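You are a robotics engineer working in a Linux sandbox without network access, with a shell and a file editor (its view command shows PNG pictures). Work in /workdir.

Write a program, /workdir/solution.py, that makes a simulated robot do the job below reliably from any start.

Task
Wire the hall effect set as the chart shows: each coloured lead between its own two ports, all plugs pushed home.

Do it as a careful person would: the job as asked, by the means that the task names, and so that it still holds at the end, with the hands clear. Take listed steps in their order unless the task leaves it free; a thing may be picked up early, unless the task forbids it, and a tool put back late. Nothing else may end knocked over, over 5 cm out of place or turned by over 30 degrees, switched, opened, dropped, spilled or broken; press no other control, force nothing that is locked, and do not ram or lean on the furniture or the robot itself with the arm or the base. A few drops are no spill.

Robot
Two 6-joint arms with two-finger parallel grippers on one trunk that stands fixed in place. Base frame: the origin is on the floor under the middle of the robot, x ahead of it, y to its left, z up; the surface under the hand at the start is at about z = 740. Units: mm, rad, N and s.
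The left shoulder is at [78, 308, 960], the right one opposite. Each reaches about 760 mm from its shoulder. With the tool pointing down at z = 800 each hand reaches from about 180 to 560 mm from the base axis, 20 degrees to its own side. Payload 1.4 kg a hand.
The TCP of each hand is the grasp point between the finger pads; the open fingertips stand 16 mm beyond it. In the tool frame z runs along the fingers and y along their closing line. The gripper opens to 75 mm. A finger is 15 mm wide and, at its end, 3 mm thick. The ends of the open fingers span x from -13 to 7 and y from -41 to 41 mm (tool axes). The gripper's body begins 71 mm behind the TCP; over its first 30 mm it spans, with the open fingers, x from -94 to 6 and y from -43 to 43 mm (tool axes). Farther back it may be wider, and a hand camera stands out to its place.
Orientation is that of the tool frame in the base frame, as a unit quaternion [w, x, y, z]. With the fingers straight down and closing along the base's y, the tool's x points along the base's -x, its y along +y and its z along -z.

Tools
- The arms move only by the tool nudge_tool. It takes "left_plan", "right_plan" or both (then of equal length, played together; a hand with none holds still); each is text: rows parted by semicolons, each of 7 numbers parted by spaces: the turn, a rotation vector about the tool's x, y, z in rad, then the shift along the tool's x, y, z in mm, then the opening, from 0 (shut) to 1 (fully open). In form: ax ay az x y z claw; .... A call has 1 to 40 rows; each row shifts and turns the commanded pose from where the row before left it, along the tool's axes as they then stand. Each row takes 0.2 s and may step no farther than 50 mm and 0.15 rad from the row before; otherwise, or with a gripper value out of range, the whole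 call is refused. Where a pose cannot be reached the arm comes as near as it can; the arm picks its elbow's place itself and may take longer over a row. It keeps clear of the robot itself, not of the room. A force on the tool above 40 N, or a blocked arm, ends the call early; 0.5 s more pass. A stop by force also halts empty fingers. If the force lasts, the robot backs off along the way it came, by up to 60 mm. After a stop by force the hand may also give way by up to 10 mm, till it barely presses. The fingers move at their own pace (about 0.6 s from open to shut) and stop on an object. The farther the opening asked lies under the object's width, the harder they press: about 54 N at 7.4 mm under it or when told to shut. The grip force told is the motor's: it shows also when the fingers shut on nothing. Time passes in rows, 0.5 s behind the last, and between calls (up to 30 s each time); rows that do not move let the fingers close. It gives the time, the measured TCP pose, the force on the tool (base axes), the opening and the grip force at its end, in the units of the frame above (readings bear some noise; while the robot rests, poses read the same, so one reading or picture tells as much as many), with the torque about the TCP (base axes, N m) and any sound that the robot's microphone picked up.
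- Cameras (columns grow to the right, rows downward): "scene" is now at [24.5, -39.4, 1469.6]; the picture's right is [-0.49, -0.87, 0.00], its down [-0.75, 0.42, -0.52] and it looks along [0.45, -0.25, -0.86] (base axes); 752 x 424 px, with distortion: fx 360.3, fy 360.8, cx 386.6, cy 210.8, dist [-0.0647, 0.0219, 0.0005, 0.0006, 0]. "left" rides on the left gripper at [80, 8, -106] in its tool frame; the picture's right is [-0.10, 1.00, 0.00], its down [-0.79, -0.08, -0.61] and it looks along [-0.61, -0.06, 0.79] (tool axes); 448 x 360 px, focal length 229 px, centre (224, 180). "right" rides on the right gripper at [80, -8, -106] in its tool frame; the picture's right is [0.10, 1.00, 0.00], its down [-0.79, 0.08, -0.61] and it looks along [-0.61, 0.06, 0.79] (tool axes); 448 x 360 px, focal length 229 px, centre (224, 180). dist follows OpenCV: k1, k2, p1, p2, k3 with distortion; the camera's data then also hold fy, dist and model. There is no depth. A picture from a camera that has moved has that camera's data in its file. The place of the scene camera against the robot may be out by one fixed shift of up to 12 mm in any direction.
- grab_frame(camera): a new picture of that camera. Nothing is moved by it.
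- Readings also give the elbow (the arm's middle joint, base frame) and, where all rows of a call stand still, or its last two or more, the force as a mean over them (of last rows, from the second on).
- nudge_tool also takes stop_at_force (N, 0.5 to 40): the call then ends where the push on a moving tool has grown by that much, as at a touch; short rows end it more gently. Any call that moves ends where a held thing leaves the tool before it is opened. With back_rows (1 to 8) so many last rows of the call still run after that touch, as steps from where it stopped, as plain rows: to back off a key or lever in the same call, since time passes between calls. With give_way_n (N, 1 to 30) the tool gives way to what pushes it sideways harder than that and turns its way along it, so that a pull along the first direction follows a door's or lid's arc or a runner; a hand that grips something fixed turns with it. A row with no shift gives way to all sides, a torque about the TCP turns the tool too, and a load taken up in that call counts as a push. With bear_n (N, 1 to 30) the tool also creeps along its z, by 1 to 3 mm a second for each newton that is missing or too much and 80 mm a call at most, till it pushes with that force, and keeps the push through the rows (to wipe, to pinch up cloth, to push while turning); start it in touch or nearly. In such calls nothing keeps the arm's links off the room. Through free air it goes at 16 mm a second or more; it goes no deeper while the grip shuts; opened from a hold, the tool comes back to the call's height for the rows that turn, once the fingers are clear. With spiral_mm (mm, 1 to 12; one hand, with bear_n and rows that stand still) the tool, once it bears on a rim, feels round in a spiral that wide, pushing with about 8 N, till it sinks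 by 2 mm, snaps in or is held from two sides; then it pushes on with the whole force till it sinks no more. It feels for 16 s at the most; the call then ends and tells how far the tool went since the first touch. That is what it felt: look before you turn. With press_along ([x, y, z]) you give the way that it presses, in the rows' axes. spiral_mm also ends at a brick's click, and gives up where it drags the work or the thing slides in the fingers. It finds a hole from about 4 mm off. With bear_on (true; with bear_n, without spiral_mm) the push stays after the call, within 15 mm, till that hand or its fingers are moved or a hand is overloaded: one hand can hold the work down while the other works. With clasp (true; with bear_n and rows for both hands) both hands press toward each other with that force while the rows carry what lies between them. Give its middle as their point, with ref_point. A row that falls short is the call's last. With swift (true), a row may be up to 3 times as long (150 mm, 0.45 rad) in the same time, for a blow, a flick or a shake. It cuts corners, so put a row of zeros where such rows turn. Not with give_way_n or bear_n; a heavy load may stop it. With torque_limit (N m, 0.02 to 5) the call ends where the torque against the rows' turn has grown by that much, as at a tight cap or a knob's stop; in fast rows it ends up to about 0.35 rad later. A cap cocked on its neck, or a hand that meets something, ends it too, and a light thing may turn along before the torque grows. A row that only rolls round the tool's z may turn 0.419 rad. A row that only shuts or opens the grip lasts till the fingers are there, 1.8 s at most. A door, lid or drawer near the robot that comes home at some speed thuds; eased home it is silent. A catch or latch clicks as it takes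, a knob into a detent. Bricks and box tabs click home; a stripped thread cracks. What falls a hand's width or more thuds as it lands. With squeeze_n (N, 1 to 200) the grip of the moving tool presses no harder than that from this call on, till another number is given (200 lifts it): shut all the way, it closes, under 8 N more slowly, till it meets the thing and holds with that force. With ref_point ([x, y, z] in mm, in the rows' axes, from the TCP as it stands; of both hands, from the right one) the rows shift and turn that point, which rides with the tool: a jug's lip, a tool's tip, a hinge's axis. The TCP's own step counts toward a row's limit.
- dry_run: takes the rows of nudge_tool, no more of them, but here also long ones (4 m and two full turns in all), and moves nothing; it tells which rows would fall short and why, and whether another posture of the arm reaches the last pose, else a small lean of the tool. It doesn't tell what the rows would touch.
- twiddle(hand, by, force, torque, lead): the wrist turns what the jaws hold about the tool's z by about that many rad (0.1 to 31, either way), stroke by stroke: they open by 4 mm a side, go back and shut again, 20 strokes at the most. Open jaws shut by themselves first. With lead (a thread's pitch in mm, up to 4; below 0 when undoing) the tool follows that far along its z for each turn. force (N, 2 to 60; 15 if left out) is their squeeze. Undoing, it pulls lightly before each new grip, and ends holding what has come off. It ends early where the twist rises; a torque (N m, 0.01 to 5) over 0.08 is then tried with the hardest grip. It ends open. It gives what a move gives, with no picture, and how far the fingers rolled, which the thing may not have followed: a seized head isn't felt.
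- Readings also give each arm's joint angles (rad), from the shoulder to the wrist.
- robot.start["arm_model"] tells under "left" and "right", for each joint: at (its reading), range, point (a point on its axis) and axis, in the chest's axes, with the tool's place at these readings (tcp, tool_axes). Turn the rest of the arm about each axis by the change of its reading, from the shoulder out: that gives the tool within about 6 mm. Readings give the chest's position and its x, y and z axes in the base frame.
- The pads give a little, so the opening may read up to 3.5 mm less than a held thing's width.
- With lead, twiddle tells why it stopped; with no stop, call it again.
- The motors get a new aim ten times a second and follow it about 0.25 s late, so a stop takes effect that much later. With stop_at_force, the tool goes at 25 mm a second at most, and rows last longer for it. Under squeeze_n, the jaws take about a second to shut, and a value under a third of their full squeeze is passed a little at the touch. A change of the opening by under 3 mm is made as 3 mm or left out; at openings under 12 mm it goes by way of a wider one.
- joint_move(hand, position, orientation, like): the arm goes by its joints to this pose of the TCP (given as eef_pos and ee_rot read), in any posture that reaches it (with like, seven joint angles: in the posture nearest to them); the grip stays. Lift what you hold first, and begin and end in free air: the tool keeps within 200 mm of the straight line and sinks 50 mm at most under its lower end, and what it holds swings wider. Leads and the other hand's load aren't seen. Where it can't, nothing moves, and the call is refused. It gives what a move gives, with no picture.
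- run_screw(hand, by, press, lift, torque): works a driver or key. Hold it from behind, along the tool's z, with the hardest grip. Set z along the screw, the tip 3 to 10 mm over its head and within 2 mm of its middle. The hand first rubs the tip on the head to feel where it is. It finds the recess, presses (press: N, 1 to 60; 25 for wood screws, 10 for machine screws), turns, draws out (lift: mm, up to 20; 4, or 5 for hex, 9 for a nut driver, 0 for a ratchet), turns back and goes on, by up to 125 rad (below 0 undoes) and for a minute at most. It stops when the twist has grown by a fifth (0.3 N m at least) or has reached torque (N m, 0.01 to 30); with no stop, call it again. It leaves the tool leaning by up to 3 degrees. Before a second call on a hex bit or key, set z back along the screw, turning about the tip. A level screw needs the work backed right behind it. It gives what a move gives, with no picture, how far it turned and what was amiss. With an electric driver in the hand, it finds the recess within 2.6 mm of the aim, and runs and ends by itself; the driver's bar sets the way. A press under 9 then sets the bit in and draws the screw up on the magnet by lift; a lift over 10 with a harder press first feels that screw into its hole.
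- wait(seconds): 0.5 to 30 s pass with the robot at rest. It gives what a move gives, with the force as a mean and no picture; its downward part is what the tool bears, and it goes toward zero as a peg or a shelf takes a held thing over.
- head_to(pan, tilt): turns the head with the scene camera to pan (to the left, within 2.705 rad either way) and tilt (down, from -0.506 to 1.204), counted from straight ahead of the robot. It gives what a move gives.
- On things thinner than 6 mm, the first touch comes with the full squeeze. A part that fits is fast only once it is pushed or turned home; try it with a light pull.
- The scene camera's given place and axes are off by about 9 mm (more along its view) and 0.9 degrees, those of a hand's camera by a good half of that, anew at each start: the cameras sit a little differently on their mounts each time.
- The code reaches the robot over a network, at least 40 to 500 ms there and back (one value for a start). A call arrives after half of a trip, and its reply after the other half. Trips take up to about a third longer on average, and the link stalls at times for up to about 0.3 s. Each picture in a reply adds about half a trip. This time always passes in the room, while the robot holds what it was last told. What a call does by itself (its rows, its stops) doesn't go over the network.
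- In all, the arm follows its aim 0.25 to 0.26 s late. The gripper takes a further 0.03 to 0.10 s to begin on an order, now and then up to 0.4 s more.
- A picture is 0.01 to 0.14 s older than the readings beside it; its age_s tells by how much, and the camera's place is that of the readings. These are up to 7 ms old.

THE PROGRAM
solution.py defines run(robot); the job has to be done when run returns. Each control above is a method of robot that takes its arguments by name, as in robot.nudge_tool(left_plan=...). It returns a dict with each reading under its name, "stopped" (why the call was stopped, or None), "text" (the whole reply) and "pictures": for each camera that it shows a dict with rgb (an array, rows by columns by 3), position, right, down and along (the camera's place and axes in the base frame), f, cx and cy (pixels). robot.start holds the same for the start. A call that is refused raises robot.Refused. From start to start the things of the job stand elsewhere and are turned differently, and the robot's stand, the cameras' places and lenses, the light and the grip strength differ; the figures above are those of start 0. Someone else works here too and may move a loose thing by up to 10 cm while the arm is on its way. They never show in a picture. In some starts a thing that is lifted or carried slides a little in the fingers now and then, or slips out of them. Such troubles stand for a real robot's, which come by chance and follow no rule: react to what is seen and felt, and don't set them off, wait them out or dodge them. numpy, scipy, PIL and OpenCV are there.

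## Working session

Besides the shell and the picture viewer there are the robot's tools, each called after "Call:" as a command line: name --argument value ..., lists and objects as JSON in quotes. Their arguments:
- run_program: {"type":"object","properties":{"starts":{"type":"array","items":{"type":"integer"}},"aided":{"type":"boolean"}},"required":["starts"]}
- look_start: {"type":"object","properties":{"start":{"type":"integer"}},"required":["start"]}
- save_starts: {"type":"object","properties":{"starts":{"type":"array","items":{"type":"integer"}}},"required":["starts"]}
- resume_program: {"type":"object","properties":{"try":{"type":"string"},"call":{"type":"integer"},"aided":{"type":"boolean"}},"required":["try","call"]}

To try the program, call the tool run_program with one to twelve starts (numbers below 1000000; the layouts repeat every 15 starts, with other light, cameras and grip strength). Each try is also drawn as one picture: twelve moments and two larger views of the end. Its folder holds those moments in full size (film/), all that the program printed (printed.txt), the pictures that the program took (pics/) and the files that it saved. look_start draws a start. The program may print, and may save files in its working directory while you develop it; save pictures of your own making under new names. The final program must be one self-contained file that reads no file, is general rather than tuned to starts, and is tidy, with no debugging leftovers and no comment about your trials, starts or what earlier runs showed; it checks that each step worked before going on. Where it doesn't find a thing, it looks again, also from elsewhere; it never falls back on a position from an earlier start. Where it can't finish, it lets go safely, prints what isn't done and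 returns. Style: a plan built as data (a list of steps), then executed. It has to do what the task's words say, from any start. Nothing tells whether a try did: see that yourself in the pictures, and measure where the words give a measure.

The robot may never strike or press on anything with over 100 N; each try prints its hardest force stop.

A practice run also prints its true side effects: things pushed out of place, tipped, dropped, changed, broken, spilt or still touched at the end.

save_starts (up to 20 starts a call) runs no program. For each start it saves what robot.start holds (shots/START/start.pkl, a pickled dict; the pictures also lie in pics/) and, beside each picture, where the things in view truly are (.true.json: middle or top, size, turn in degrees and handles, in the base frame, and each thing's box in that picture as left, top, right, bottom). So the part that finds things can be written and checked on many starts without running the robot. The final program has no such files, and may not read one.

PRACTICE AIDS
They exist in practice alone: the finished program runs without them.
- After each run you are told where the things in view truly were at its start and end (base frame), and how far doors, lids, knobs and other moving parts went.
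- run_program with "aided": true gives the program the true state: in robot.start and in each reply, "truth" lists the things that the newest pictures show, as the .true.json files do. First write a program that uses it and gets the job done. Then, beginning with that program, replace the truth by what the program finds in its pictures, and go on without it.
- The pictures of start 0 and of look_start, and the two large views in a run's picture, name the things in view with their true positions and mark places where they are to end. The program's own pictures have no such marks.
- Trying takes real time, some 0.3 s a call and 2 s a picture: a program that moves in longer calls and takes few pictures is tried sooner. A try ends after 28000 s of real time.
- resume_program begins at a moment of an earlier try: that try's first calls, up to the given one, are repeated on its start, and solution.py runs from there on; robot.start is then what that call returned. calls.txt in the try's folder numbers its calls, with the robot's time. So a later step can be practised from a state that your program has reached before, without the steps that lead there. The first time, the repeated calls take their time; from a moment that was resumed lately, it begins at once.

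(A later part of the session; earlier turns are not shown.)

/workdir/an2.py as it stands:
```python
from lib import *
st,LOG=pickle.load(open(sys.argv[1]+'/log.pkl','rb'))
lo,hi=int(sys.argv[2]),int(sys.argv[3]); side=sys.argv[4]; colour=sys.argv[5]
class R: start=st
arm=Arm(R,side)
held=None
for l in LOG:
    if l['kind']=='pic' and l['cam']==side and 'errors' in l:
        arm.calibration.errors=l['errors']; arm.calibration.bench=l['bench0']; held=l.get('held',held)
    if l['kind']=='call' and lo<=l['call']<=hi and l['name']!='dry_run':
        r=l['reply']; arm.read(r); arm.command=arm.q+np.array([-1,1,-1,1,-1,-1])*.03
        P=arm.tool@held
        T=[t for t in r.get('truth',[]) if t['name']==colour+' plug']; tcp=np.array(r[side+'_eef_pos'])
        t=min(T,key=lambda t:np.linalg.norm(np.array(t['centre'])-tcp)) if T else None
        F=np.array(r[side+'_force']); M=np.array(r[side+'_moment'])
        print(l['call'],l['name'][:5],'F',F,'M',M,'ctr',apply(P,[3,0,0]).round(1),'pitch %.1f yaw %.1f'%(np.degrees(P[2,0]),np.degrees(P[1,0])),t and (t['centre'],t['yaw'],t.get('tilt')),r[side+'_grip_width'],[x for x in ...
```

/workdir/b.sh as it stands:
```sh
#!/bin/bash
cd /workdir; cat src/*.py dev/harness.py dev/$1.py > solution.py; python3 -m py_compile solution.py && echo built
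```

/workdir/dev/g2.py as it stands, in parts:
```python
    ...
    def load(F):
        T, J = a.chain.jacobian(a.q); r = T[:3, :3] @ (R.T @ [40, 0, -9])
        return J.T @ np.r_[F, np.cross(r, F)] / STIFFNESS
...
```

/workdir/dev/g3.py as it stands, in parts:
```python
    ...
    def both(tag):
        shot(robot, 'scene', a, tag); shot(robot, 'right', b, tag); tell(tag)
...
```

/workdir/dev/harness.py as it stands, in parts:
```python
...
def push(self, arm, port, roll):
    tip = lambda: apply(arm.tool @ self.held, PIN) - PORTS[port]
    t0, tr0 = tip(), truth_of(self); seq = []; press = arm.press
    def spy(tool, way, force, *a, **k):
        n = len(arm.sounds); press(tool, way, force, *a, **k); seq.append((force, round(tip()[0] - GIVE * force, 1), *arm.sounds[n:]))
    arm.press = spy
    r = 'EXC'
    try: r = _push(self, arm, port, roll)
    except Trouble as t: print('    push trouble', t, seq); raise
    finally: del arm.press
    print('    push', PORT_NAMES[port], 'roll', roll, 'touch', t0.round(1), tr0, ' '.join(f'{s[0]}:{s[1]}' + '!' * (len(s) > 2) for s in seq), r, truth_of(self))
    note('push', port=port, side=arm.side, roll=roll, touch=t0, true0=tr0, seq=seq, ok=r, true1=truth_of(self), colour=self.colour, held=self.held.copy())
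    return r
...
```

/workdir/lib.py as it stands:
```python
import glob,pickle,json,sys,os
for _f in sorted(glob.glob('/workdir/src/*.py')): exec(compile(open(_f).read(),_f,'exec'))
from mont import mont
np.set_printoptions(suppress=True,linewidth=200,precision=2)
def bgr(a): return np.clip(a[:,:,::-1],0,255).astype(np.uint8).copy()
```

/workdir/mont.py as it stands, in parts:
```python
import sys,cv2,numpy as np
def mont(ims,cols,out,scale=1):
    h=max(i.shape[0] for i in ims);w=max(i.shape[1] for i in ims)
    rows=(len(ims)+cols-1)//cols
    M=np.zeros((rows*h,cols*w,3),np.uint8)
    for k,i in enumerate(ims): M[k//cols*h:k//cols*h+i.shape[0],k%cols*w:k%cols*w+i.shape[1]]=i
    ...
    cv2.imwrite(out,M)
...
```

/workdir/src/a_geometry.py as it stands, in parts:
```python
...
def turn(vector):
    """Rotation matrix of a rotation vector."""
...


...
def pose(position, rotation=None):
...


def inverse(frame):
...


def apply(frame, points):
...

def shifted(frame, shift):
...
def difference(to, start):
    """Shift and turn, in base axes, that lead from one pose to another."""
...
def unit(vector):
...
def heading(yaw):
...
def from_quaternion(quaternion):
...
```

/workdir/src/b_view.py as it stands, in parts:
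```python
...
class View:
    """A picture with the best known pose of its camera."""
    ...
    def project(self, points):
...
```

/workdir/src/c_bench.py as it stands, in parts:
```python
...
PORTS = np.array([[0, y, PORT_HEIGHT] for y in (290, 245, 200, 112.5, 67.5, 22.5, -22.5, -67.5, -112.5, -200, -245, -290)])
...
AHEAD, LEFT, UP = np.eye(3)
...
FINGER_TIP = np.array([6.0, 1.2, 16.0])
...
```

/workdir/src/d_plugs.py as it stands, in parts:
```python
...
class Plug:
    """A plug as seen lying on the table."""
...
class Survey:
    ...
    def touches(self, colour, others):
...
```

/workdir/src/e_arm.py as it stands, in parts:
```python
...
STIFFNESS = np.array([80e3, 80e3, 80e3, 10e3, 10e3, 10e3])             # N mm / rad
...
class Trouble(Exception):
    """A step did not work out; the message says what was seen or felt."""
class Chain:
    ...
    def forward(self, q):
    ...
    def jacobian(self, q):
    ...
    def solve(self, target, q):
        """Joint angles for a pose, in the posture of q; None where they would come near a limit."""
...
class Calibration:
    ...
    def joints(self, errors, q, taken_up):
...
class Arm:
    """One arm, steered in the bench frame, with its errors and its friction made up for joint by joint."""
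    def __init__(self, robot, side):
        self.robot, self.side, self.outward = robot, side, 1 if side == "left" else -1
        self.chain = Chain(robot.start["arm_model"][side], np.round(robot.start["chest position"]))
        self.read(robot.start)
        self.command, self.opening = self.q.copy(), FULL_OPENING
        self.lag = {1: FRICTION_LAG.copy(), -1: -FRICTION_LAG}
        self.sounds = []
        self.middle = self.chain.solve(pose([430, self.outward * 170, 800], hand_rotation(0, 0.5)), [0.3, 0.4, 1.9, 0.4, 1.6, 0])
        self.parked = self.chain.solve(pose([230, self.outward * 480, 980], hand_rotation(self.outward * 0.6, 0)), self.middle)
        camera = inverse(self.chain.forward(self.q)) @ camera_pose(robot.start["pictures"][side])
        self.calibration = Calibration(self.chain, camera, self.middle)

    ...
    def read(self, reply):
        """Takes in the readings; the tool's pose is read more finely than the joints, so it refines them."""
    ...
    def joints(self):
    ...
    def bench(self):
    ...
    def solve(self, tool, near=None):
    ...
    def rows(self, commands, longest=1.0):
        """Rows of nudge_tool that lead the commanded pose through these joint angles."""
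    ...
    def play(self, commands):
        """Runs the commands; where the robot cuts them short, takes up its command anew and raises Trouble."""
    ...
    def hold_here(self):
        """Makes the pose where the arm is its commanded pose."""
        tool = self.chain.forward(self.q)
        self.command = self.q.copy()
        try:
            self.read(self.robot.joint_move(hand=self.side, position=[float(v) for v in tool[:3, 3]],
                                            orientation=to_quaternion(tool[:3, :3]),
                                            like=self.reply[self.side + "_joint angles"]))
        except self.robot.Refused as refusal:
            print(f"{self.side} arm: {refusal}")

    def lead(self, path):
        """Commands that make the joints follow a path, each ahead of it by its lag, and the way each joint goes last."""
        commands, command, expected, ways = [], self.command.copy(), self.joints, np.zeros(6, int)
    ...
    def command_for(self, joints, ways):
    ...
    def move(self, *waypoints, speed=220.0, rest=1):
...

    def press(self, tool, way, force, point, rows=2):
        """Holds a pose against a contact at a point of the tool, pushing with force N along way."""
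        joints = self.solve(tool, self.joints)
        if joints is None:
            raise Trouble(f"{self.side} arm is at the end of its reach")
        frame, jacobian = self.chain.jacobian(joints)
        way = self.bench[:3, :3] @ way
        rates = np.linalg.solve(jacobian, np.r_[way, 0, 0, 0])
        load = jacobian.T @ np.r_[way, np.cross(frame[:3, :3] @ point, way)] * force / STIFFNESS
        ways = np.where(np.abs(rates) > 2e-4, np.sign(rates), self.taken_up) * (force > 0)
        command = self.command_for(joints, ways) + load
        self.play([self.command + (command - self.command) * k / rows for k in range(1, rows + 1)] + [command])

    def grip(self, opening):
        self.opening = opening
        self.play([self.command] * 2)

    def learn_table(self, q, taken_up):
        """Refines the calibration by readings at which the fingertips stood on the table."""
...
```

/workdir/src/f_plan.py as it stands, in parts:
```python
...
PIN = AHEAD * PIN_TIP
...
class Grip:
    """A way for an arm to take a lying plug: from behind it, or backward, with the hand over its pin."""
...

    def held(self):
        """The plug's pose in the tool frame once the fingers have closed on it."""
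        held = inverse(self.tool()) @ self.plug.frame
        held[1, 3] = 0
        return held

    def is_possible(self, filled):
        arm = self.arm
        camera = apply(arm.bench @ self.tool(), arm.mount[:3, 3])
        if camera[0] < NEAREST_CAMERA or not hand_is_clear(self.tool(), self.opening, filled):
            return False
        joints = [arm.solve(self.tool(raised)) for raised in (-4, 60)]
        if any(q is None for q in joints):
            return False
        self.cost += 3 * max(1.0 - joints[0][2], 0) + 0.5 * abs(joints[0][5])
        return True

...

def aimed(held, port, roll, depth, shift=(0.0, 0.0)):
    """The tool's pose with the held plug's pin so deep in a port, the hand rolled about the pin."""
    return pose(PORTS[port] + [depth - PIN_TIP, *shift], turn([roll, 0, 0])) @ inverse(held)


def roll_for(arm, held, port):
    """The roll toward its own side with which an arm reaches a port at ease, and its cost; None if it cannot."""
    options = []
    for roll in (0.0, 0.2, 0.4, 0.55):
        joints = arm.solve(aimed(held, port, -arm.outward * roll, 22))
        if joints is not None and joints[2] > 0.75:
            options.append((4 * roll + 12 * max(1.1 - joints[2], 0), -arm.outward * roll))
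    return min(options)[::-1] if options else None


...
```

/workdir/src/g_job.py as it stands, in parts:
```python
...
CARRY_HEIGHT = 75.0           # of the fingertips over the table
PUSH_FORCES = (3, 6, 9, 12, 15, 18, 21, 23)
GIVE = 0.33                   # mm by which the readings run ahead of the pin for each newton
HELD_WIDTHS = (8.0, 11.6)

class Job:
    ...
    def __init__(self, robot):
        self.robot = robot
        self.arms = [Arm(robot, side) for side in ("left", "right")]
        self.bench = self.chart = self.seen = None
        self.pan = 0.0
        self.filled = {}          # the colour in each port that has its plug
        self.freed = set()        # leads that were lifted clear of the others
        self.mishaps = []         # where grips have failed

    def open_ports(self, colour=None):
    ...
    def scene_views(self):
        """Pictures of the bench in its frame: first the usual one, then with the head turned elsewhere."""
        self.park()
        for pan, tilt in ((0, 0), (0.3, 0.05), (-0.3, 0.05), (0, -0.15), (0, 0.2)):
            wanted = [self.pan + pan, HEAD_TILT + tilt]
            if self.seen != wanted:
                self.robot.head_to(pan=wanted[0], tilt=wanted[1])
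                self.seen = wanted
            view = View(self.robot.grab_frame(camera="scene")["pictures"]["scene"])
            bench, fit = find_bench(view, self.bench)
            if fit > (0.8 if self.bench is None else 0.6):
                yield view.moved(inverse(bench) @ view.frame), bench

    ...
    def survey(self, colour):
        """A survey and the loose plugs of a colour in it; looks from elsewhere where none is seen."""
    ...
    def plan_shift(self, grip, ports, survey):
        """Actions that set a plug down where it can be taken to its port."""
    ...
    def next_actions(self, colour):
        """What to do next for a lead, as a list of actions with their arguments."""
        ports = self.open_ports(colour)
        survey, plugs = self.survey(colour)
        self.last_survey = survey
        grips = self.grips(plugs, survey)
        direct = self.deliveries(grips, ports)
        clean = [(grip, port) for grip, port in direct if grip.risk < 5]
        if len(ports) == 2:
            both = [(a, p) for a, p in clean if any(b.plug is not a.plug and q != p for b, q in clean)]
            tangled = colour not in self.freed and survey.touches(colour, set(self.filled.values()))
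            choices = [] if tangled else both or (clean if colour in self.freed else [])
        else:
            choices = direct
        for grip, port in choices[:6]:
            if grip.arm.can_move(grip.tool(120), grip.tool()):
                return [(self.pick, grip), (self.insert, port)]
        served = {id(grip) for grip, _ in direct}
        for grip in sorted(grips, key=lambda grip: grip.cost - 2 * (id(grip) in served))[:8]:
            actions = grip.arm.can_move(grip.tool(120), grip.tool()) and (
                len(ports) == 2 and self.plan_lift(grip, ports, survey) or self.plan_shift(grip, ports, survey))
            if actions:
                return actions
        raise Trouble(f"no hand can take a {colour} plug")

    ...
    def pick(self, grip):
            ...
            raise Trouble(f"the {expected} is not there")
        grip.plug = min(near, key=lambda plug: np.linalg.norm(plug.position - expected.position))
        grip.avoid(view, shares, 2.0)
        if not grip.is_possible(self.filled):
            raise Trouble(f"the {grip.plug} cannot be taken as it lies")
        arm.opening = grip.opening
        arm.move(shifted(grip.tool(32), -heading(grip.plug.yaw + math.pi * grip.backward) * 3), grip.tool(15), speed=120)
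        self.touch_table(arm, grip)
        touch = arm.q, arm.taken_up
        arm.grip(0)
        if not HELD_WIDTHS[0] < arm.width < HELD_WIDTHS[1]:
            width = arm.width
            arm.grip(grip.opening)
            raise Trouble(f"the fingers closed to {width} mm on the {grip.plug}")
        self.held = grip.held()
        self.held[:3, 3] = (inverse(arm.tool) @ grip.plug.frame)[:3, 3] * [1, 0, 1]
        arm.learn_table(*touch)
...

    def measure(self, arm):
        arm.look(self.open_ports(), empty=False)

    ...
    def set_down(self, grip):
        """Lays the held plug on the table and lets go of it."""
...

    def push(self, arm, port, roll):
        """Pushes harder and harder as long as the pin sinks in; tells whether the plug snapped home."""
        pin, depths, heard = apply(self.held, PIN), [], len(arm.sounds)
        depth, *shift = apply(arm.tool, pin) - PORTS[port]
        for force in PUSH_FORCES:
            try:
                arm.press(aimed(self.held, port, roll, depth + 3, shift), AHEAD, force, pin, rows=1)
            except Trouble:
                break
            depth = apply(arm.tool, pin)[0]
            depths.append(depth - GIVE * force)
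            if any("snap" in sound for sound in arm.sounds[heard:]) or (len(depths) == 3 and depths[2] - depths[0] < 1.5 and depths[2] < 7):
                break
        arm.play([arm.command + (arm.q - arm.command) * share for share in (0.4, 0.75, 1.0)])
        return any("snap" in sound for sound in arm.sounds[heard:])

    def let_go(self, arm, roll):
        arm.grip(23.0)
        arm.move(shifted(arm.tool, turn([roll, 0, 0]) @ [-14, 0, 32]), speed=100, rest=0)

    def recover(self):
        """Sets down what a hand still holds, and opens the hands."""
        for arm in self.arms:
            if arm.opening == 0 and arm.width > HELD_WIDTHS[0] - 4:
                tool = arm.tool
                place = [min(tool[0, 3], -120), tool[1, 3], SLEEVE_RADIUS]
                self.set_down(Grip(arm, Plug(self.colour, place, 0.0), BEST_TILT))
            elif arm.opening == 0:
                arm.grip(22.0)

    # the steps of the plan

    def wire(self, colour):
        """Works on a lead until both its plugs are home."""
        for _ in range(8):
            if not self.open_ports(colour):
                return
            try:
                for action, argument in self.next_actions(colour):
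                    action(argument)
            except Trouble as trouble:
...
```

```bash
cd /workdir && cat > an3.py <<'E'
from lib import *
st,LOG=pickle.load(open('runs/013_start0/log.pkl','rb'))
class R: start=st
arms={s:Arm(R,s) for s in ('left','right')}; held=None; calls=[]; rows=[]; series=0
for l in LOG:
    if l['kind']=='pic' and 'errors' in l:
        a=arms[l['cam']]; a.calibration.errors=l['errors']; a.calibration.bench=l['bench0']
    if l['kind']=='call' and l['name']=='nudge_tool': calls.append(l)
    if l['kind']=='push' and l['true0']:
        a=arms[l['side']]; n=len(l['seq']); cs=calls[-n-1:-1]
        if len(cs)<3: continue
        data=[]
        for c,s in zip(cs,l['seq']):
            r=c['reply']; a.read(r); q=a.calibration.joints(a.calibration.errors,a.q,0); T,J=a.chain.jacobian(q); P=T@l['held']
            T0=[t for t in r['truth'] if t['name']==l['colour']+' plug']; t=min(T0,key=lambda t:np.linalg.norm(np.array(t['centre'])-T[:3,3]))
            ctr=apply(P,[3,0,0]); lever=ctr-T[:3,3]; Jc=J.copy(); Jc[:3]+=np.cross(J[3:].T,lever).T
            tau=Jc[0]*s[0]
            d=np.r_[ctr-t['centre'], -(P[2,0]-np.radians(t['tilt']-90)), P[1,0]-np.radians(t['yaw']+90)]
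            A=Jc[[0,1,2,4,5]]*(tau/STIFFNESS); w=np.array([1,1,1,57,57])[:,None]
            data.append((A*w,d*w[:,0]))
        A=np.array([d[0] for d in data]); b=np.array([d[1] for d in data]); rows.append((A-A.mean(0),b-b.mean(0)))
A=np.concatenate([r[0] for r in rows]).reshape(-1,6); b=np.concatenate([r[1] for r in rows]).ravel()
x=np.linalg.lstsq(A[:,:5],b,rcond=None)[0]; print(x*100, (A[:,:5]@x-b).reshape(-1,5).std(0), b.reshape(-1,5).std(0), np.sqrt(np.diag(np.linalg.inv(A[:,:5].T@A[:,:5])))*35)
print('K2',STIFFNESS[:5]/x/1000)
E
python3 an3.py; python3 an2.py runs/013_start0 214 226 right green; python3 an2.py runs/013_start0 266 275 left blue
```

```text
[-0.47 -8.12 19.15 -2.14 27.77] [0.76 0.94 0.51 0.33 0.29] [1.69 1.64 0.87 0.34 0.21] [1.68 2.77 3.29 0.79 2.04]
K2 [-17133.22   -985.49    417.65   -467.22     36.01]
214 nudge F [-9.2 -7.   0.8] M [ 0.   -0.1  -0.11] ctr [-46.7 116.4  36.9] pitch 1.3 yaw -0.4 None 9.9 [] 
216 nudge F [-9.9 -7.8  1.7] M [ 0.09 -0.15 -0.11] ctr [-34.6 113.1  36.9] pitch 0.1 yaw -0.5 None 9.9 [] 
217 nudge F [-10.6  -7.2   1.2] M [ 0.07 -0.11 -0.11] ctr [-25.6 113.1  36.1] pitch -0.0 yaw 0.2 None 9.9 [] 
218 nudge F [-13.8  -8.3   1.5] M [ 0.04 -0.1  -0.09] ctr [-23.  111.4  37. ] pitch -0.1 yaw -0.1 None 9.9 [] 
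219 nudge F [-12.   -4.1   1. ] M [-0.12  0.11 -0.11] ctr [-21.3 110.   37.4] pitch 0.1 yaw 0.0 None 9.9 [] 
220 nudge F [-18.2  -6.5   0.1] M [ 0.02  0.1  -0.04] ctr [-15.4 109.3  38. ] pitch 0.4 yaw -0.3 None 9.9 [] 
221 nudge F [-23.2  -9.7   1.3] M [ 0.06 -0.02 -0.12] ctr [-13.5 107.7  38.3] pitch 0.1 yaw -0.3 None 9.9 [] 
222 nudge F [-27.2  -9.3   1.7] M [ 0.02  0.03 -0.13] ctr [-11.6 106.3  38.9] pitch 0.2 yaw -0.2 None 9.9 [] 
223 nudge F [-32.2  -9.6   2.9] M [ 0.03  0.05 -0.17] ctr [ -9.8 105.   39.2] pitch 0.1 yaw -0.3 None 9.9 [] 
224 nudge F [-31.3  -9.4   1.6] M [-0.07  0.26 -0.02] ctr [ -4.4 104.5  39.9] pitch 0.4 yaw -0.6 None 9.9 ['heard: snap'] 
225 nudge F [-1.3  0.3  1. ] M [ 0.14 -0.16  0.02] ctr [-10.9 112.3  37.5] pitch -0.8 yaw 0.2 None 9.9 [] 
226 nudge F [ 3.   3.3 -0.1] M [ 0.02  0.08 -0.03] ctr [ -9.3 109.9  38.1] pitch -0.5 yaw -0.2 None 23.2 [] 
266 nudge F [-8.7  7.7  2.3] M [-0.07 -0.07  0.13] ctr [-45.2 -64.9  41.1] pitch 1.2 yaw -0.0 ([504.0, -176.0, 779.0], -91.0, 91) 9.9 [] 
268 nudge F [-11.2  10.    2.3] M [-0.06 -0.18  0.01] ctr [-27.1 -69.7  44.2] pitch 0.8 yaw 0.3 ([526.0, -179.0, 784.0], -91.0, 91) 9.9 [] 
269 nudge F [-13.9  10.1   2.3] M [-0.03 -0.18  0.04] ctr [-25.1 -74.2  44.4] pitch -0.1 yaw -0.5 ([527.0, -184.0, 785.0], -91.0, 90) 9.9 [] 
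270 nudge F [-18.3  12.1   1.4] M [-0.1  -0.05  0.05] ctr [-23.4 -73.6  44.9] pitch -0.6 yaw -1.3 ([527.0, -185.0, 785.0], -92.0, 89) 9.9 [] 
271 nudge F [-20.8  12.8   1.9] M [-0.11 -0.04  0.09] ctr [-21.8 -72.8  45. ] pitch -0.6 yaw -1.5 ([527.0, -185.0, 785.0], -92.0, 89) 9.9 [] 
272 nudge F [-22.   10.4   1.5] M [-0.11 -0.01  0.11] ctr [-20.3 -72.   45.3] pitch -0.6 yaw -1.3 ([527.0, -185.0, 785.0], -92.0, 89) 9.9 [] 
273 nudge F [-14.5  10.9   0.9] M [-0.14 -0.05  0.08] ctr [-24.4 -74.4  47.1] pitch -1.1 yaw -2.0 ([527.0, -185.0, 787.0], -92.0, 89) 9.9 [] 
274 nudge F [ 9.9 -9.2 -3.2] M [ 0.12  0.13 -0.14] ctr [-50.8 -61.8  21.7] pitch -0.3 yaw 0.2 ([504.0, -169.0, 758.0], -90.0, 90) 9.9 [] 
275 nudge F [-11.2  10.2   2.4] M [-0.01 -0.19  0.05] ctr [-28.3 -70.9  46. ] pitch 0.8 yaw 0.5 ([525.0, -180.0, 786.0], -91.0, 91) 9.9 [] 
```

```bash
cd /workdir && cat > an4.py <<'E'
from lib import *
st,LOG=pickle.load(open(sys.argv[1]+'/log.pkl','rb')); side=sys.argv[2]
class R: start=st
arm=Arm(R,side); C=arm.chain.forward(arm.q); c=arm.q.copy()
for l in LOG:
    if l['kind']!='call' or l['name'] not in('nudge_tool','joint_move'): continue
    r=l['reply']; arm.read(r)
    if l['name']=='joint_move': C=pose(l['kw']['position'],from_quaternion(l['kw']['orientation'])); continue
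    if side+'_plan' not in l['kw']: continue
    for row in l['kw'][side+'_plan'].split(';'):
        v=np.array(row.split(),float); C=C@pose(v[3:6],turn(v[:3]))
    d=difference(C,arm.chain.forward(arm.q)); c=arm.chain.solve(C,arm.q)
    if np.linalg.norm(r[side+'_force'])>28 or r['stopped']: print(l['call'],np.linalg.norm(d[:3]).round(0),np.linalg.norm(d[3:]).round(2),None if c is None else ((c-arm.q)*1000).round(0),r[side+'_force'],r['stopped'])
E
python3 an4.py runs/013_start0 right; python3 - <<'E'
import pickle
st,LOG=pickle.load(open('/workdir/runs/013_start0/log.pkl','rb'))
for l in LOG:
    if l['kind']=='call' and l['reply']['stopped']: print(l['call'],l['reply']['text']); break
E
```

```text
72 147.0 0.5 [ -42.    3. -115. -379.   78.   -8.] [-30.8, -4.8, 2.0] None
73 173.0 0.59 [ -48.    2. -133. -446.   94.   -6.] [-32.7, -3.6, 2.2] None
74 189.0 0.65 [ -52.   -2. -141. -493.  105.   -7.] [-36.3, -4.9, 1.4] None
83 120.0 0.4 [ -35.   -1.  -98. -297.   53.  -18.] [-27.8, -5.2, -0.3] None
84 146.0 0.49 [ -41.   -5. -114. -361.   70.  -16.] [-28.3, -3.8, 1.5] None
85 171.0 0.58 [ -47.  -10. -126. -432.   85.  -14.] [-33.7, -4.8, 0.2] None
86 188.0 0.64 [ -51.  -12. -136. -477.   97.  -14.] [-35.9, -6.1, -0.2] None
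96 145.0 0.48 [ -40.   -7. -120. -343.   68.  -18.] [-28.5, -3.2, -1.1] None
97 170.0 0.56 [ -47.  -11. -134. -410.   84.  -17.] [-31.9, -5.3, -1.0] None
98 187.0 0.63 [ -50.  -14. -143. -459.   95.  -16.] [-34.9, -4.6, -0.7] None
109 170.0 0.57 [ -45.  -16. -129. -412.   85.  -15.] [-33.0, -5.9, -1.8] None
110 193.0 0.65 [ -58.  -27. -131. -478.  110.  -27.] [2.1, 2.9, 1.0] stopped in row 2 (right hand): the arm was blocked; the commanded pose is now the measured one
121 146.0 0.48 [ -39.  -12. -115. -349.   67.  -19.] [-29.2, -5.4, -1.0] None
122 177.0 0.59 [ -53.  -24. -123. -432.   96.  -27.] [2.4, 2.3, 0.2] stopped in row 2 (right hand): the arm was blocked; the commanded pose is now the measured one
197 146.0 0.48 [ -93.   13.  -87. -327.  182.   -7.] [-30.7, -10.5, 3.6] None
198 168.0 0.56 [-103.    2.  -86. -383.  217.   -8.] [-31.2, -8.8, 2.3] None
222 110.0 0.39 [ -62.    9.  -73. -292.  112.   -9.] [-27.2, -9.3, 1.7] None
223 133.0 0.47 [ -73.    4.  -81. -356.  136.   -8.] [-32.2, -9.6, 2.9] None
224 153.0 0.55 [ -81.  -10.  -73. -420.  163.   -7.] [-31.3, -9.4, 1.6] None
110 time: 141.2
left_eef_pos: [226.4, 478.2, 978.8]
left_ee_rot: [-0.007, -0.326, 0.945, -0.014]
left_force: [0.1, 0.2, -0.1]
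left_moment: [-0.01, 0.0, -0.01]
left_grip_width: 23.9
left_gripper_force: 0.0
left_joint angles: [-0.806, 0.08, 0.0, 1.751, 1.335, 1.553, -0.143]
left_elbow: [89.1, 329.9, 1223.0]
right_eef_pos: [527.7, -125.3, 801.7]
right_ee_rot: [0.283, -0.031, 0.959, 0.009]
right_force: [2.1, 2.9, 1.0]
right_moment: [-0.07, -0.01, 0.0]
right_grip_width: 9.9
right_gripper_force: 53.4
right_joint angles: [0.391, 0.717, 0.0, 1.639, 0.236, 1.745, 0.278]
right_elbow: [239.1, -226.0, 1158.7]
right joints allow a turn about the tool's z of: [1.745, -2.269]
chest position: [-0.2, 0.2, 960.0]
chest axes: [[1.0, 0.0, 0.0001], [0.0, 1.0, 0.0], [-0.0001, 0.0, 1.0]]
head pan, tilt: [-0.225, 0.92]
stops so far: 1
stopped in row 2 (right hand): the arm was blocked; the commanded pose is now the measured one
```

```bash
cd /workdir && cat > an5.py <<'E'
from lib import *
st,LOG=pickle.load(open(sys.argv[1]+'/log.pkl','rb'))
ims=[]
for l in LOG:
    if l['kind']=='pic' and 'held' in l:
        v=View(l['pic'],l['mount']); c=v.project(l['held'][:3,3]); x0,y0=int(c[0])-35,int(c[1])-60
        im=np.clip(v.rgb[y0:y0+100,x0:x0+70]/255,0,1)**0.6*255
        im=cv2.resize(bgr(im),None,fx=3,fy=3,interpolation=cv2.INTER_CUBIC)
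        for a in (-25,-15,15,31):
            p=(v.project(apply(l['held'],[a,0,0]))-[x0,y0]+.5)*3-.5; cv2.circle(im,tuple(np.round(p).astype(int)),2,(255,0,255),-1)
        im=im[::-1,::-1].copy(); cv2.putText(im,str(l['call']),(2,12),0,.45,(0,255,255),1); ims.append(im)
lo=int(sys.argv[2]) if len(sys.argv)>2 else 0
ims=ims[lo:lo+18]
while len(ims)%6: ims.append(ims[0]*0)
cv2.imwrite('v/a.png',np.vstack([np.hstack(ims[i:i+6]) for i in range(0,len(ims),6)])); print('ok',len(ims))
E
python3 an5.py runs/013_start0
```

```text
ok 18
```

View /workdir/v/a.png

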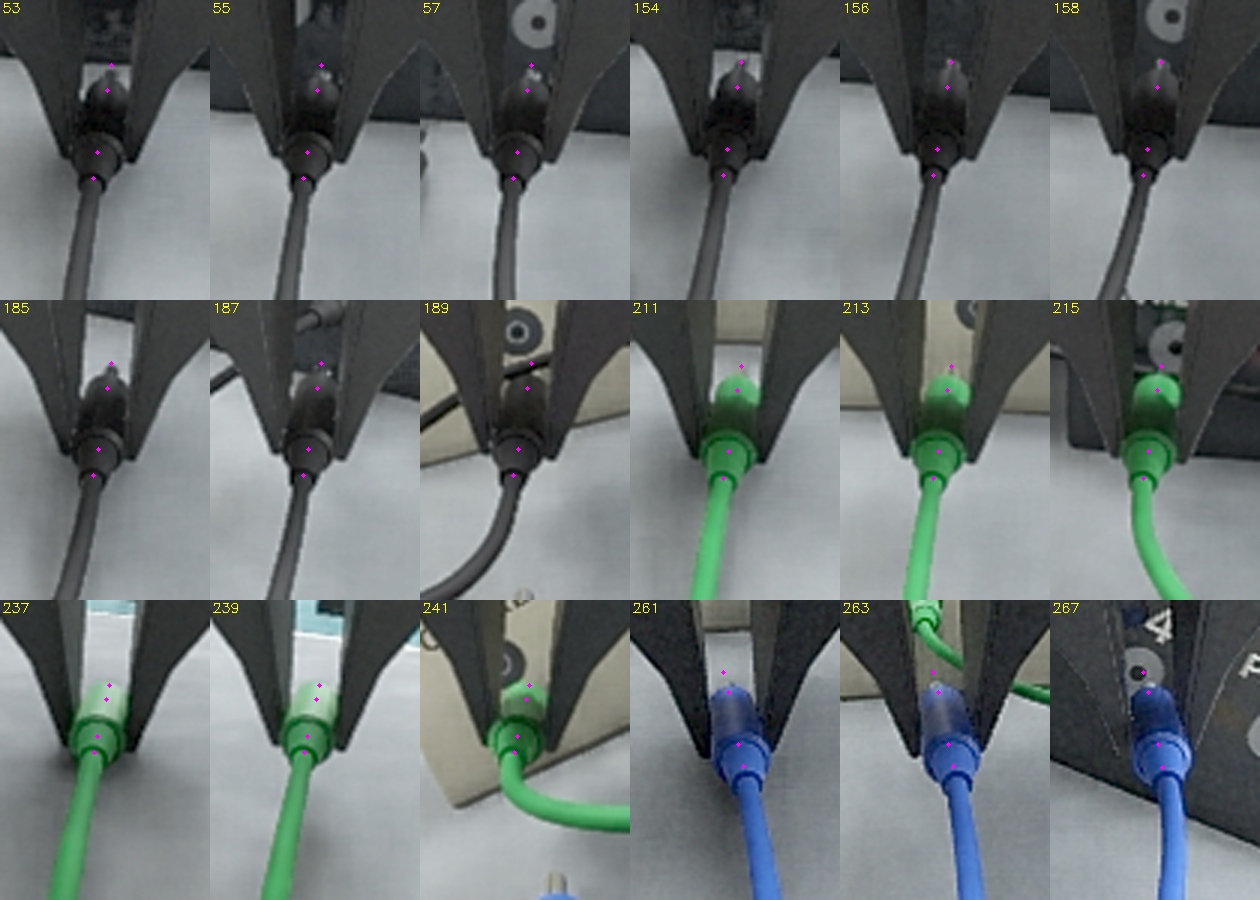

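```bash
cd /workdir && python3 - <<'E'
s=open('src/e_arm.py').read()
old=s[s.index("    def press(self"):s.index("    def grip(self")]
new='''    def press(self, tools, way, force, point):
        """Goes through poses against a contact at a point of the tool, pushing with force N along way."""
        way, joints, ways, commands = self.bench[:3, :3] @ way, self.joints, self.taken_up, []
        for tool in tools:
            last, joints = joints, self.solve(tool, joints)
            if joints is None:
                raise Trouble(f"{self.side} arm is at the end of its reach")
            frame, jacobian = self.chain.jacobian(joints)
            motion = np.linalg.solve(jacobian, np.r_[way, 0, 0, 0]) + (joints - last if commands else 0)
            ways = np.where(np.abs(motion) > 2e-4, np.sign(motion), ways)
            load = jacobian.T @ np.r_[way, np.cross(frame[:3, :3] @ point, way)] * force / STIFFNESS
            commands.append(self.command_for(joints, ways) + load)
        self.play(commands + commands[-1:])

    def relax(self):
        """Eases off any push."""
        self.play([self.command + (self.q - self.command) * share for share in (0.4, 0.75, 1.0)])

'''
s=s.replace(old,new)
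s=s.replace('''        """Makes the pose where the arm is its commanded pose."""''','''        """Makes the pose where the arm is its commanded pose; the robot does the same to the other arm."""''')
s=s.replace('''            print(f"{self.side} arm: {refusal}")
''','''            print(f"{self.side} arm: {refusal}")
        self.other.read(self.reply)
        self.other.command = self.other.q.copy()
''')
s=s.replace("        self.sounds = []\n","        self.sounds, self.sockets, self.other = [], {}, None\n")
open('src/e_arm.py','w').write(s)

s=open('src/f_plan.py').read()
old=s[s.index("    def held(self)"):s.index("    def is_possible")]
new='''    def held(self, tool=None):
        """The plug's pose in the tool frame once the fingers, standing on the table, have closed on it."""
        tool = self.tool() if tool is None else shifted(tool, -UP * apply(tool, FINGER_TIP * [1, 0, 1])[2])
        lying = inverse(tool) @ self.plug.frame
        axis, side = unit(lying[:3, 0] * [1, 0, 1]), LEFT * np.sign(lying[1, 1])
        return pose(lying[:3, 3] * [1, 0, 1], np.array([axis, side, np.cross(axis, side)]).T)

'''
s=s.replace(old,new)
old=s[s.index("def aimed("):s.index("def roll_for")]
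new='''def aimed(held, port, roll, depth, shift=(0.0, 0.0), lean=(0.0, 0.0)):
    """The tool's pose with the held plug's pin so deep in a port, the hand rolled about the pin and leant about its tip."""
    return pose(PORTS[port] + [depth, *shift], turn([0, *lean]) @ turn([roll, 0, 0])) @ pose(-PIN) @ inverse(held)


'''
s=s.replace(old,new)
open('src/f_plan.py','w').write(s)

s=open('src/g_job.py').read()
s=s.replace('''PUSH_FORCES = (3, 6, 9, 12, 15, 18, 21, 23)
''','''FEELING_FORCES, SEATING_FORCES = (3, 7, 11), (13, 16, 18, 20, 21)
WIGGLE = 0.028                # rad
''')
s=s.replace('''        self.bench = self.chart = self.seen = None
''','''        self.arms[0].other, self.arms[1].other = self.arms[::-1]
        self.bench = self.chart = self.head = self.seen = None
        self.arm = self.colour = self.held = None     # the arm at work, its plug's colour and pose in the tool frame
''')
s=s.replace('''            if self.seen != wanted:
                self.robot.head_to(pan=wanted[0], tilt=wanted[1])
                self.seen = wanted''','''            if self.head != wanted:
                self.robot.head_to(pan=wanted[0], tilt=wanted[1])
                self.head = wanted''')
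s=s.replace("        self.last_survey = survey\n","        self.seen = survey\n")
s=s.replace('''            tangled = colour not in self.freed and survey.touches(colour, set(self.filled.values()))
''','''            far = any(np.linalg.norm(PORTS[port] - grip.plug.position) > 260 for grip, port in both[:1])
            tangled = colour not in self.freed and (far or survey.touches(colour, set(self.filled.values())))
''')
old=s[s.index("        touch = arm.q, arm.taken_up"):s.index("    def measure(")]
new='''        touch, self.held = (arm.q, arm.taken_up), grip.held(arm.tool)
        arm.grip(0)
        if not HELD_WIDTHS[0] < arm.width < HELD_WIDTHS[1]:
            width = arm.width
            arm.grip(grip.opening)
            raise Trouble(f"the fingers closed to {width} mm on the {grip.plug}")
        arm.learn_table(*touch)
        self.measure(arm)
        arm.move(shifted(arm.tool, UP * 22), speed=100, rest=0)
        self.mishaps.pop()

    def touch_table(self, arm, grip):
        arm.move(grip.tool(2), speed=50, rest=0)
        arm.press([grip.tool()], -UP, 2.5, FINGER_TIP * [1, 0, 1])

'''
s=s.replace(old,new)
old=s[s.index("    def push(self"):s.index("    # the steps of the plan")]
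new='''    def push(self, arm, port, roll):
        """Pushes, and if the pin sinks in, pushes harder and wiggles; tells whether the plug snapped home."""
        pin, heard = apply(self.held, PIN), len(arm.sounds)

        def shove(force, leans):
            depth, *shift = apply(arm.tool, pin) - PORTS[port]
            arm.press([aimed(self.held, port, roll, depth + 3, shift, (pitch - SAG * force, yaw)) for pitch, yaw in leans], AHEAD, force, pin)
            return apply(arm.tool, pin)[0] - GIVE * force

        def is_home():
            return any("snap" in sound for sound in arm.sounds[heard:])

        depths = [shove(force, [(0, 0)]) for force in FEELING_FORCES]
        if is_home() or depths[-1] - depths[0] > 1.8 or depths[-1] > 7:
            circle = [(0, 0), *(WIGGLE * heading(angle)[:2] for angle in np.arange(9) * math.pi / 4), (0, 0)]
            for force in SEATING_FORCES * 3:
                try:
                    if is_home():
                        break
                    shove(force, circle)
                    if force == SEATING_FORCES[-1] and not is_home():
                        raise Trouble("stuck")
                except Trouble:
                    arm.relax()
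                    arm.grip(16.0)
                    arm.grip(0)
        arm.relax()
        return is_home()

    def let_go(self, arm, roll):
        arm.grip(23.0)
        arm.move(shifted(arm.tool, turn([roll, 0, 0]) @ [-14, 0, 32]), speed=100, rest=0)

    def recover(self):
        """Sets down what a hand still holds, and opens the hands."""
        arm = self.arm
        if arm and arm.opening == 0 and arm.width > HELD_WIDTHS[0] - 4:
            tilt = math.acos(np.clip(-self.held[2, 2], -1, 1))
            grip = Grip(arm, Plug(self.colour, arm.tool[:3, 3], 0.0), tilt, backward=self.held[0, 0] > 0)
            try:
                self.set_down(self.plan_shift(grip, self.open_ports(self.colour), self.seen)[1][1])
            except (Trouble, TypeError):
                pass
        if arm and arm.opening == 0:
            arm.grip(22.0)

'''
s=s.replace(old,new)
s=s.replace("HELD_WIDTHS = (","SAG = 0.0009                  # rad by which the pin dips for each newton\nHELD_WIDTHS = (")
open('src/g_job.py','w').write(s)
s=open('dev/harness.py').read()
s=s.replace("except Trouble as t: print('    push trouble', t, seq); raise","except Trouble as t: print('    push trouble', t, seq); raise")
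s=s.replace("""        n = len(arm.sounds); press(tool, way, force, *a, **k); seq.append((force, round(tip()[0] - GIVE * force, 1), *arm.sounds[n:]))""","""        n = len(arm.sounds)
        try: press(tool, way, force, *a, **k)
        except Trouble as t: seq.append((force, 'STOP')); raise
        seq.append((force, round(tip()[0] - GIVE * force, 1), *arm.sounds[n:]))""")
open('dev/harness.py','w').write(s)
E
python3 - <<'E'
import sys; sys.argv=['x']
exec(open('/workdir/lib.py').read().replace('from mont import mont',''))
g=Grip(None,Plug('red',[0,0,5.5],0.3),0.6); print(g.held(), math.acos(-g.held()[2,2])); g=Grip(None,Plug('red',[0,0,5.5],0.3),0.6,True); print(g.held(),math.acos(-g.held()[2,2]))
print(turn([0,-.1,0])@AHEAD)
E
./b.sh m1
```

```text
[[-0.83  0.   -0.56 -2.81]
 [ 0.    1.    0.    0.  ]
 [ 0.56  0.   -0.83 15.37]
 [ 0.    0.    0.    1.  ]] 0.6
[[ 0.83 -0.   -0.56  2.14]
 [-0.   -1.    0.    0.  ]
 [-0.56 -0.   -0.83 11.98]
 [ 0.    0.    0.    1.  ]] 0.6
[1.  0.  0.1]
built
```

Call:
run_program --starts '[0,1,2]' --aided true

```text
start 0: the program ran to its end; ended at 885 s after 570 calls; force stops 0; side effects: none; picture: runs/014_start0/film.png
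truly, at the start (base frame, mm): blue lead middle [335.0, 130.0, 743.0]; blue plug middle [448.0, 176.0, 745.0], turned -88.0 degrees; blue plug middle [450.0, 91.0, 745.0], turned -88.0 degrees; red lead middle [342.0, 29.0, 743.0]; red plug middle [463.0, 48.0, 745.0], turned -101.0 degrees; red plug middle [446.0, -35.0, 745.0], turned -101.0 degrees; white lead middle [318.0, -25.0, 743.0]; white plug middle [436.0, 4.0, 745.0], turned -97.0 degrees; white plug middle [426.0, -81.0, 745.0], turned -97.0 degrees; black lead middle [395.0, -143.0, 743.0]; black plug middle [510.0, -101.0, 745.0], turned -91.0 degrees; black plug middle [509.0, -186.0, 745.0], turned -91.0 degrees; yellow lead middle [289.0, -243.0, 743.0]; yellow plug middle [408.0, -271.0, 745.0], turned -124.0 degrees; yellow plug middle [361.0, -342.0, 746.0], turned -123.0 degrees; green lead middle [376.0, -367.0, 743.0]
truly, at the end (base frame, mm): blue lead middle [446.0, -262.0, 774.0]; blue plug middle [543.0, -355.0, 776.0], turned 90.0 degrees; blue plug middle [543.0, -178.0, 776.0], turned -90.0 degrees; red lead middle [453.0, 45.0, 772.0]; red plug middle [543.0, -42.0, 776.0], turned -90.0 degrees; red plug middle [543.0, 135.0, 776.0], turned -90.0 degrees; white lead middle [436.0, -312.0, 759.0]; white plug middle [543.0, -223.0, 776.0], turned -90.0 degrees; white plug middle [543.0, -400.0, 776.0], turned -90.0 degrees; black lead middle [443.0, -20.0, 760.0]; black plug middle [543.0, 90.0, 776.0], turned -90.0 degrees; black plug middle [543.0, -132.0, 776.0], turned -90.0 degrees; yellow lead middle [442.0, -205.0, 764.0]; yellow plug middle [543.0, -87.0, 775.0], turned -91.0 degrees; yellow plug middle [543.0, -310.0, 776.0], turned -90.0 degrees; green lead middle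 [436.0, 87.0, 759.0]
.1 0.5] ([527.0, -222.0, 777.0], 90.0, 96) 3:2.3 7:2.2 11:1.9 False ([527.0, -223.0, 777.0], 90.0, 96)
    push PROBE roll 0.0 touch [ 3.1 -0.7 -1.6] ([527.0, -223.0, 775.0], 90.0, 96) 3:5.3 7:6.1 11:6.6 False ([532.0, -223.0, 773.0], 90.0, 96)
    push PROBE roll 0.0 touch [ 2.3 -0.5  2.5] ([527.0, -223.0, 779.0], 90.0, 96) 3:2.2 7:2.3 11:1.7 False ([527.0, -223.0, 780.0], 90.0, 96)
    push PROBE roll 0.0 touch [ 2.7  1.8 -2.1] ([527.0, -221.0, 775.0], 90.0, 96) 3:5.0 7:5.7 11:6.0 False ([532.0, -223.0, 773.0], 90.0, 97)
    push PROBE roll 0.0 touch [2.5 2.5 1.4] ([527.0, -220.0, 778.0], 90.0, 96) 3:1.9 7:2.2 11:1.6 False ([527.0, -220.0, 778.0], 90.0, 96)
    push PROBE roll 0.0 touch [ 2.6 -3.4 -0.8] ([527.0, -226.0, 776.0], 90.0, 96) 3:1.9 7:2.1 11:1.8 False ([527.0, -226.0, 776.0], 90.0, 96)
    push PROBE roll 0.0 touch [ 2.8 -0.9 -4.4] ([527.0, -224.0, 772.0], 90.0, 97) 3:5.2 7:5.9 11:6.3 False ([532.0, -223.0, 773.0], 90.0, 97)
    push PROBE roll 0.0 touch [2.1 0.6 4.7] ([527.0, -222.0, 782.0], 90.0, 96) 3:2.2 7:2.1 11:1.8 False ([527.0, -222.0, 782.0], 90.0, 96)
white lead: the white plug does not go into port PROBE
[656 #426] set_down right white plug at -141, -75, turned 0 tilt 0.5021181623546515 back False cost 0.2
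[667 #434] pick right white plug at -145, -78, turned 18 tilt 0.5 back False cost 0.9
[680 #442] insert 8
    push PROBE roll 0.0 touch [ 2.6 -0.   0.8] ([529.0, -223.0, 776.0], -90.0, 90) 3:4.0 7:6.4 11:9.4 13:STOP 16:STOP True ([543.0, -223.0, 776.0], -90.0, 90)
[714 #465] pick right white plug at -191, -327, turned -71 tilt 0.5 back False cost 1.1
[725 #473] insert 11
    push FIELD roll 0.0 touch [ 2.4 -0.4  0.9] ([529.0, -401.0, 776.0], -90.0, 91) 3:4.2 7:5.4 11:9.4 13:STOP 16:STOP 18:STOP True ([543.0, -400.0, 775.0], -90.0, 92)
[769 #502] pick right yellow plug at -98, -251, turned 19 tilt 0.5 back False cost 12.1
[782 #510] lift_out [-88.18  -0.58 465.  ]
[792 #512] insert 9
    push HI roll 0.0 touch [ 2.6 -0.2  1. ] ([530.0, -310.0, 776.0], -90.0, 90) 3:4.0 7:7.3 11:9.6 13:STOP True ([543.0, -310.0, 776.0], -90.0, 90)
[817 #530] pick right yellow plug at -174, 28, turned 66 tilt 0.5 back False cost 3.3
[830 #538] insert 5
    push 2 roll 0.0 touch [3.1 0.1 0.7] ([530.0, -87.0, 776.0], -90.0, 90) 3:4.2 7:5.2 11:9.8 13:STOP 16:STOP 18:STOP 20:STOP True ([543.0, -87.0, 775.0], -91.0, 91)
FILLED 12 [np.True_, np.True_, np.True_, np.True_, np.True_, np.True_, np.True_, np.True_, np.True_, np.True_, np.True_, np.True_] [0, 0]

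start 1: the program ran to its end; ended at 705 s after 468 calls; force stops 0; side effects: none; picture: runs/014_start1/film.png
truly, at the start (base frame, mm): blue lead middle [303.0, 270.0, 743.0]; blue plug middle [404.0, 339.0, 745.0], turned -76.0 degrees; blue plug middle [424.0, 256.0, 745.0], turned -76.0 degrees; red lead middle [293.0, 134.0, 743.0]; red plug middle [390.0, 207.0, 745.0], turned -74.0 degrees; red plug middle [414.0, 125.0, 745.0], turned -74.0 degrees; white lead middle [299.0, 14.0, 743.0]; white plug middle [415.0, 51.0, 745.0], turned -93.0 degrees; white plug middle [412.0, -34.0, 745.0], turned -93.0 degrees; black lead middle [253.0, -126.0, 743.0]; black plug middle [370.0, -88.0, 745.0], turned -92.0 degrees; black plug middle [366.0, -173.0, 745.0], turned -92.0 degrees; yellow lead middle [321.0, -278.0, 743.0]; yellow plug middle [438.0, -242.0, 745.0], turned -93.0 degrees; yellow plug middle [433.0, -327.0, 745.0], turned -93.0 degrees; green lead middle [328.0, -394.0, 743.0]
truly, at the end (base frame, mm): blue lead middle [452.0, -236.0, 764.0]; blue plug middle [492.0, -128.0, 776.0], turned -90.0 degrees; blue plug middle [493.0, -305.0, 776.0], turned -90.0 degrees; red lead middle [387.0, 103.0, 761.0]; red plug middle [493.0, 185.0, 776.0], turned -90.0 degrees; red plug middle [493.0, 7.0, 776.0], turned -90.0 degrees; white lead middle [403.0, -264.0, 770.0]; white plug middle [493.0, -350.0, 776.0], turned -90.0 degrees; white plug middle [493.0, -173.0, 776.0], turned -90.0 degrees; black lead middle [402.0, 30.0, 774.0]; black plug middle [493.0, -82.0, 776.0], turned -90.0 degrees; black plug middle [493.0, 139.0, 776.0], turned -88.0 degrees; yellow lead middle [408.0, -151.0, 767.0]; yellow plug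 middle [493.0, -260.0, 776.0], turned -90.0 degrees; yellow plug middle [493.0, -38.0, 776.0], turned -90.0 degrees; green lead middle [390.0, 151.0, 763.0]
touch [ 1.9 -1.  -0.4] ([477.0, -130.0, 772.0], -90.0, 90) 3:1.7 7:2.2 11:2.7 False ([477.0, -130.0, 772.0], -91.0, 90)
    push 4 roll -0.55 touch [1.8 1.3 0.6] ([477.0, -128.0, 774.0], -90.0, 90) 3:1.7 7:2.2 11:2.6 False ([477.0, -128.0, 773.0], -91.0, 90)
    push 4 roll -0.55 touch [ 2.  0. -3.] ([477.0, -129.0, 770.0], -90.0, 90) 3:1.8 7:2.3 11:2.8 False ([477.0, -129.0, 769.0], -91.0, 90)
    push 4 roll -0.55 touch [3.4 0.9 3.7] ([478.0, -128.0, 776.0], -90.0, 90) 3:5.8 7:9.5 11:12.8 13:STOP True ([492.0, -128.0, 776.0], -89.0, 90)
[403 #277] pick right blue plug at -157, 21, turned 85 tilt 0.5 back False cost 4.7
[416 #285] insert 10
    push LO roll 0.0 touch [ 0.9  0.4 -0.8] ([476.0, -304.0, 775.0], -90.0, 88) 3:1.3 7:1.8 11:10.4 13:STOP True ([493.0, -305.0, 776.0], -90.0, 90)
[442 #304] pick right red plug at -98, 187, turned 17 tilt 0.5 back False cost 1.3
[456 #312] lift_out [-85.65 139.15 465.  ]
[465 #314] insert 4
    push 1 roll 0.0 touch [ 2.3 -0.  -0. ] ([478.0, 7.0, 775.0], -90.0, 90) 3:4.5 7:10.1 11:12.4 13:STOP True ([493.0, 7.0, 776.0], -90.0, 90)
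[490 #332] pick left red plug at -127, 118, turned 22 tilt 0.5 back False cost 1.3
[502 #340] insert 1
    push OUT+ roll -0.0 touch [ 0.3  0.2 -1.5] ([477.0, 185.0, 773.0], -90.0, 89) 3:-0.4 7:-0.9 11:-1.0 False ([477.0, 185.0, 773.0], -90.0, 89)
    push OUT+ roll -0.0 touch [2.8 0.7 1.9] ([479.0, 185.0, 776.0], -90.0, 89) 3:4.7 7:8.0 11:10.1 13:STOP True ([493.0, 185.0, 776.0], -90.0, 90)
[536 #366] pick right black plug at -135, -30, turned 1 tilt 0.5 back False cost 1.0
[548 #374] lift_out [-81.25  81.72 465.  ]
[557 #376] insert 6
    push 3 roll 0.0 touch [ 2.8 -0.   0.6] ([480.0, -82.0, 776.0], -90.0, 90) 3:3.2 7:4.1 11:4.8 False ([483.0, -83.0, 776.0], -90.0, 90)
    push 3 roll 0.0 touch [ 0.   0.4 -3.1] ([477.0, -82.0, 772.0], -90.0, 90) 3:-0.7 7:-0.7 11:-0.5 False ([477.0, -82.0, 772.0], -90.0, 90)
    push 3 roll 0.0 touch [ 1.8 -0.5  1.2] ([479.0, -83.0, 777.0], -90.0, 90) 3:3.0 7:4.3 11:4.9 13:STOP 16:STOP 18:STOP 20:STOP 21:STOP True ([493.0, -83.0, 775.0], -90.0, 91)
[636 #428] pick right black plug at -146, 49, turned 102 tilt 0.5 back False cost 2.8
[650 #436] insert 2
    push OUT- roll 0.4 touch [2.4 0.5 1.2] ([480.0, 140.0, 776.0], -90.0, 90) 3:3.4 7:4.6 11:6.3 13:STOP 16:STOP 18:STOP 20:STOP True ([493.0, 140.0, 775.0], -90.0, 91)
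FILLED 12 [np.True_, np.True_, np.True_, np.True_, np.True_, np.True_, np.True_, np.True_, np.True_, np.True_, np.True_, np.True_] [0, 0]

start 2: the program crashed; ended at 40 s after 40 calls; force stops 0; side effects: none; picture: runs/014_start2/film.png
truly, at the start (base frame, mm): blue lead middle [269.0, 215.0, 742.0]; blue plug middle [370.0, 283.0, 745.0], turned -77.0 degrees; blue plug middle [390.0, 200.0, 745.0], turned -77.0 degrees; red lead middle [337.0, 72.0, 743.0]; red plug middle [436.0, 144.0, 745.0], turned -72.0 degrees; red plug middle [459.0, 64.0, 745.0], turned -79.0 degrees; white lead middle [366.0, 59.0, 743.0]; white plug middle [481.0, 103.0, 745.0], turned -90.0 degrees; white plug middle [480.0, 17.0, 745.0], turned -85.0 degrees; black lead middle [385.0, -69.0, 743.0]; black plug middle [494.0, -15.0, 745.0], turned -84.0 degrees; black plug middle [503.0, -99.0, 745.0], turned -84.0 degrees; yellow lead middle [309.0, -154.0, 743.0]; yellow plug middle [431.0, -154.0, 745.0], turned -110.0 degrees; yellow plug middle [402.0, -233.0, 745.0], turned -110.0 degrees; green lead middle [321.0, -292.0, 743.0]
truly, at the end (base frame, mm): blue lead middle [269.0, 215.0, 742.0]; blue plug middle [370.0, 283.0, 745.0], turned -77.0 degrees; blue plug middle [390.0, 200.0, 745.0], turned -77.0 degrees; red lead middle [337.0, 72.0, 743.0]; red plug middle [436.0, 144.0, 745.0], turned -72.0 degrees; red plug middle [459.0, 64.0, 745.0], turned -79.0 degrees; white lead middle [366.0, 59.0, 743.0]; white plug middle [481.0, 103.0, 745.0], turned -90.0 degrees; white plug middle [480.0, 17.0, 745.0], turned -85.0 degrees; black lead middle [385.0, -69.0, 743.0]; black plug middle [494.0, -15.0, 745.0], turned -84.0 degrees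; black plug middle [503.0, -99.0, 745.0], turned -84.0 degrees; yellow lead middle [309.0, -154.0, 743.0]; yellow plug middle [431.0, -154.0, 745.0], turned -110.0 degrees; yellow plug middle [402.0, -233.0, 745.0], turned -110.0 degrees; green lead middle [321.0, -292.0, 743.0]
Traceback (most recent call last):
  File "solution.py", line 1421, in run
    for a in job.arms: job.calibrate(a)
                       ~~~~~~~~~~~~~^^^
  File "solution.py", line 1068, in calibrate
    raise Trouble(f"the {arm.side} hand's camera does not find the sockets")
<run_path>.Trouble: the left hand's camera does not find the sockets
```

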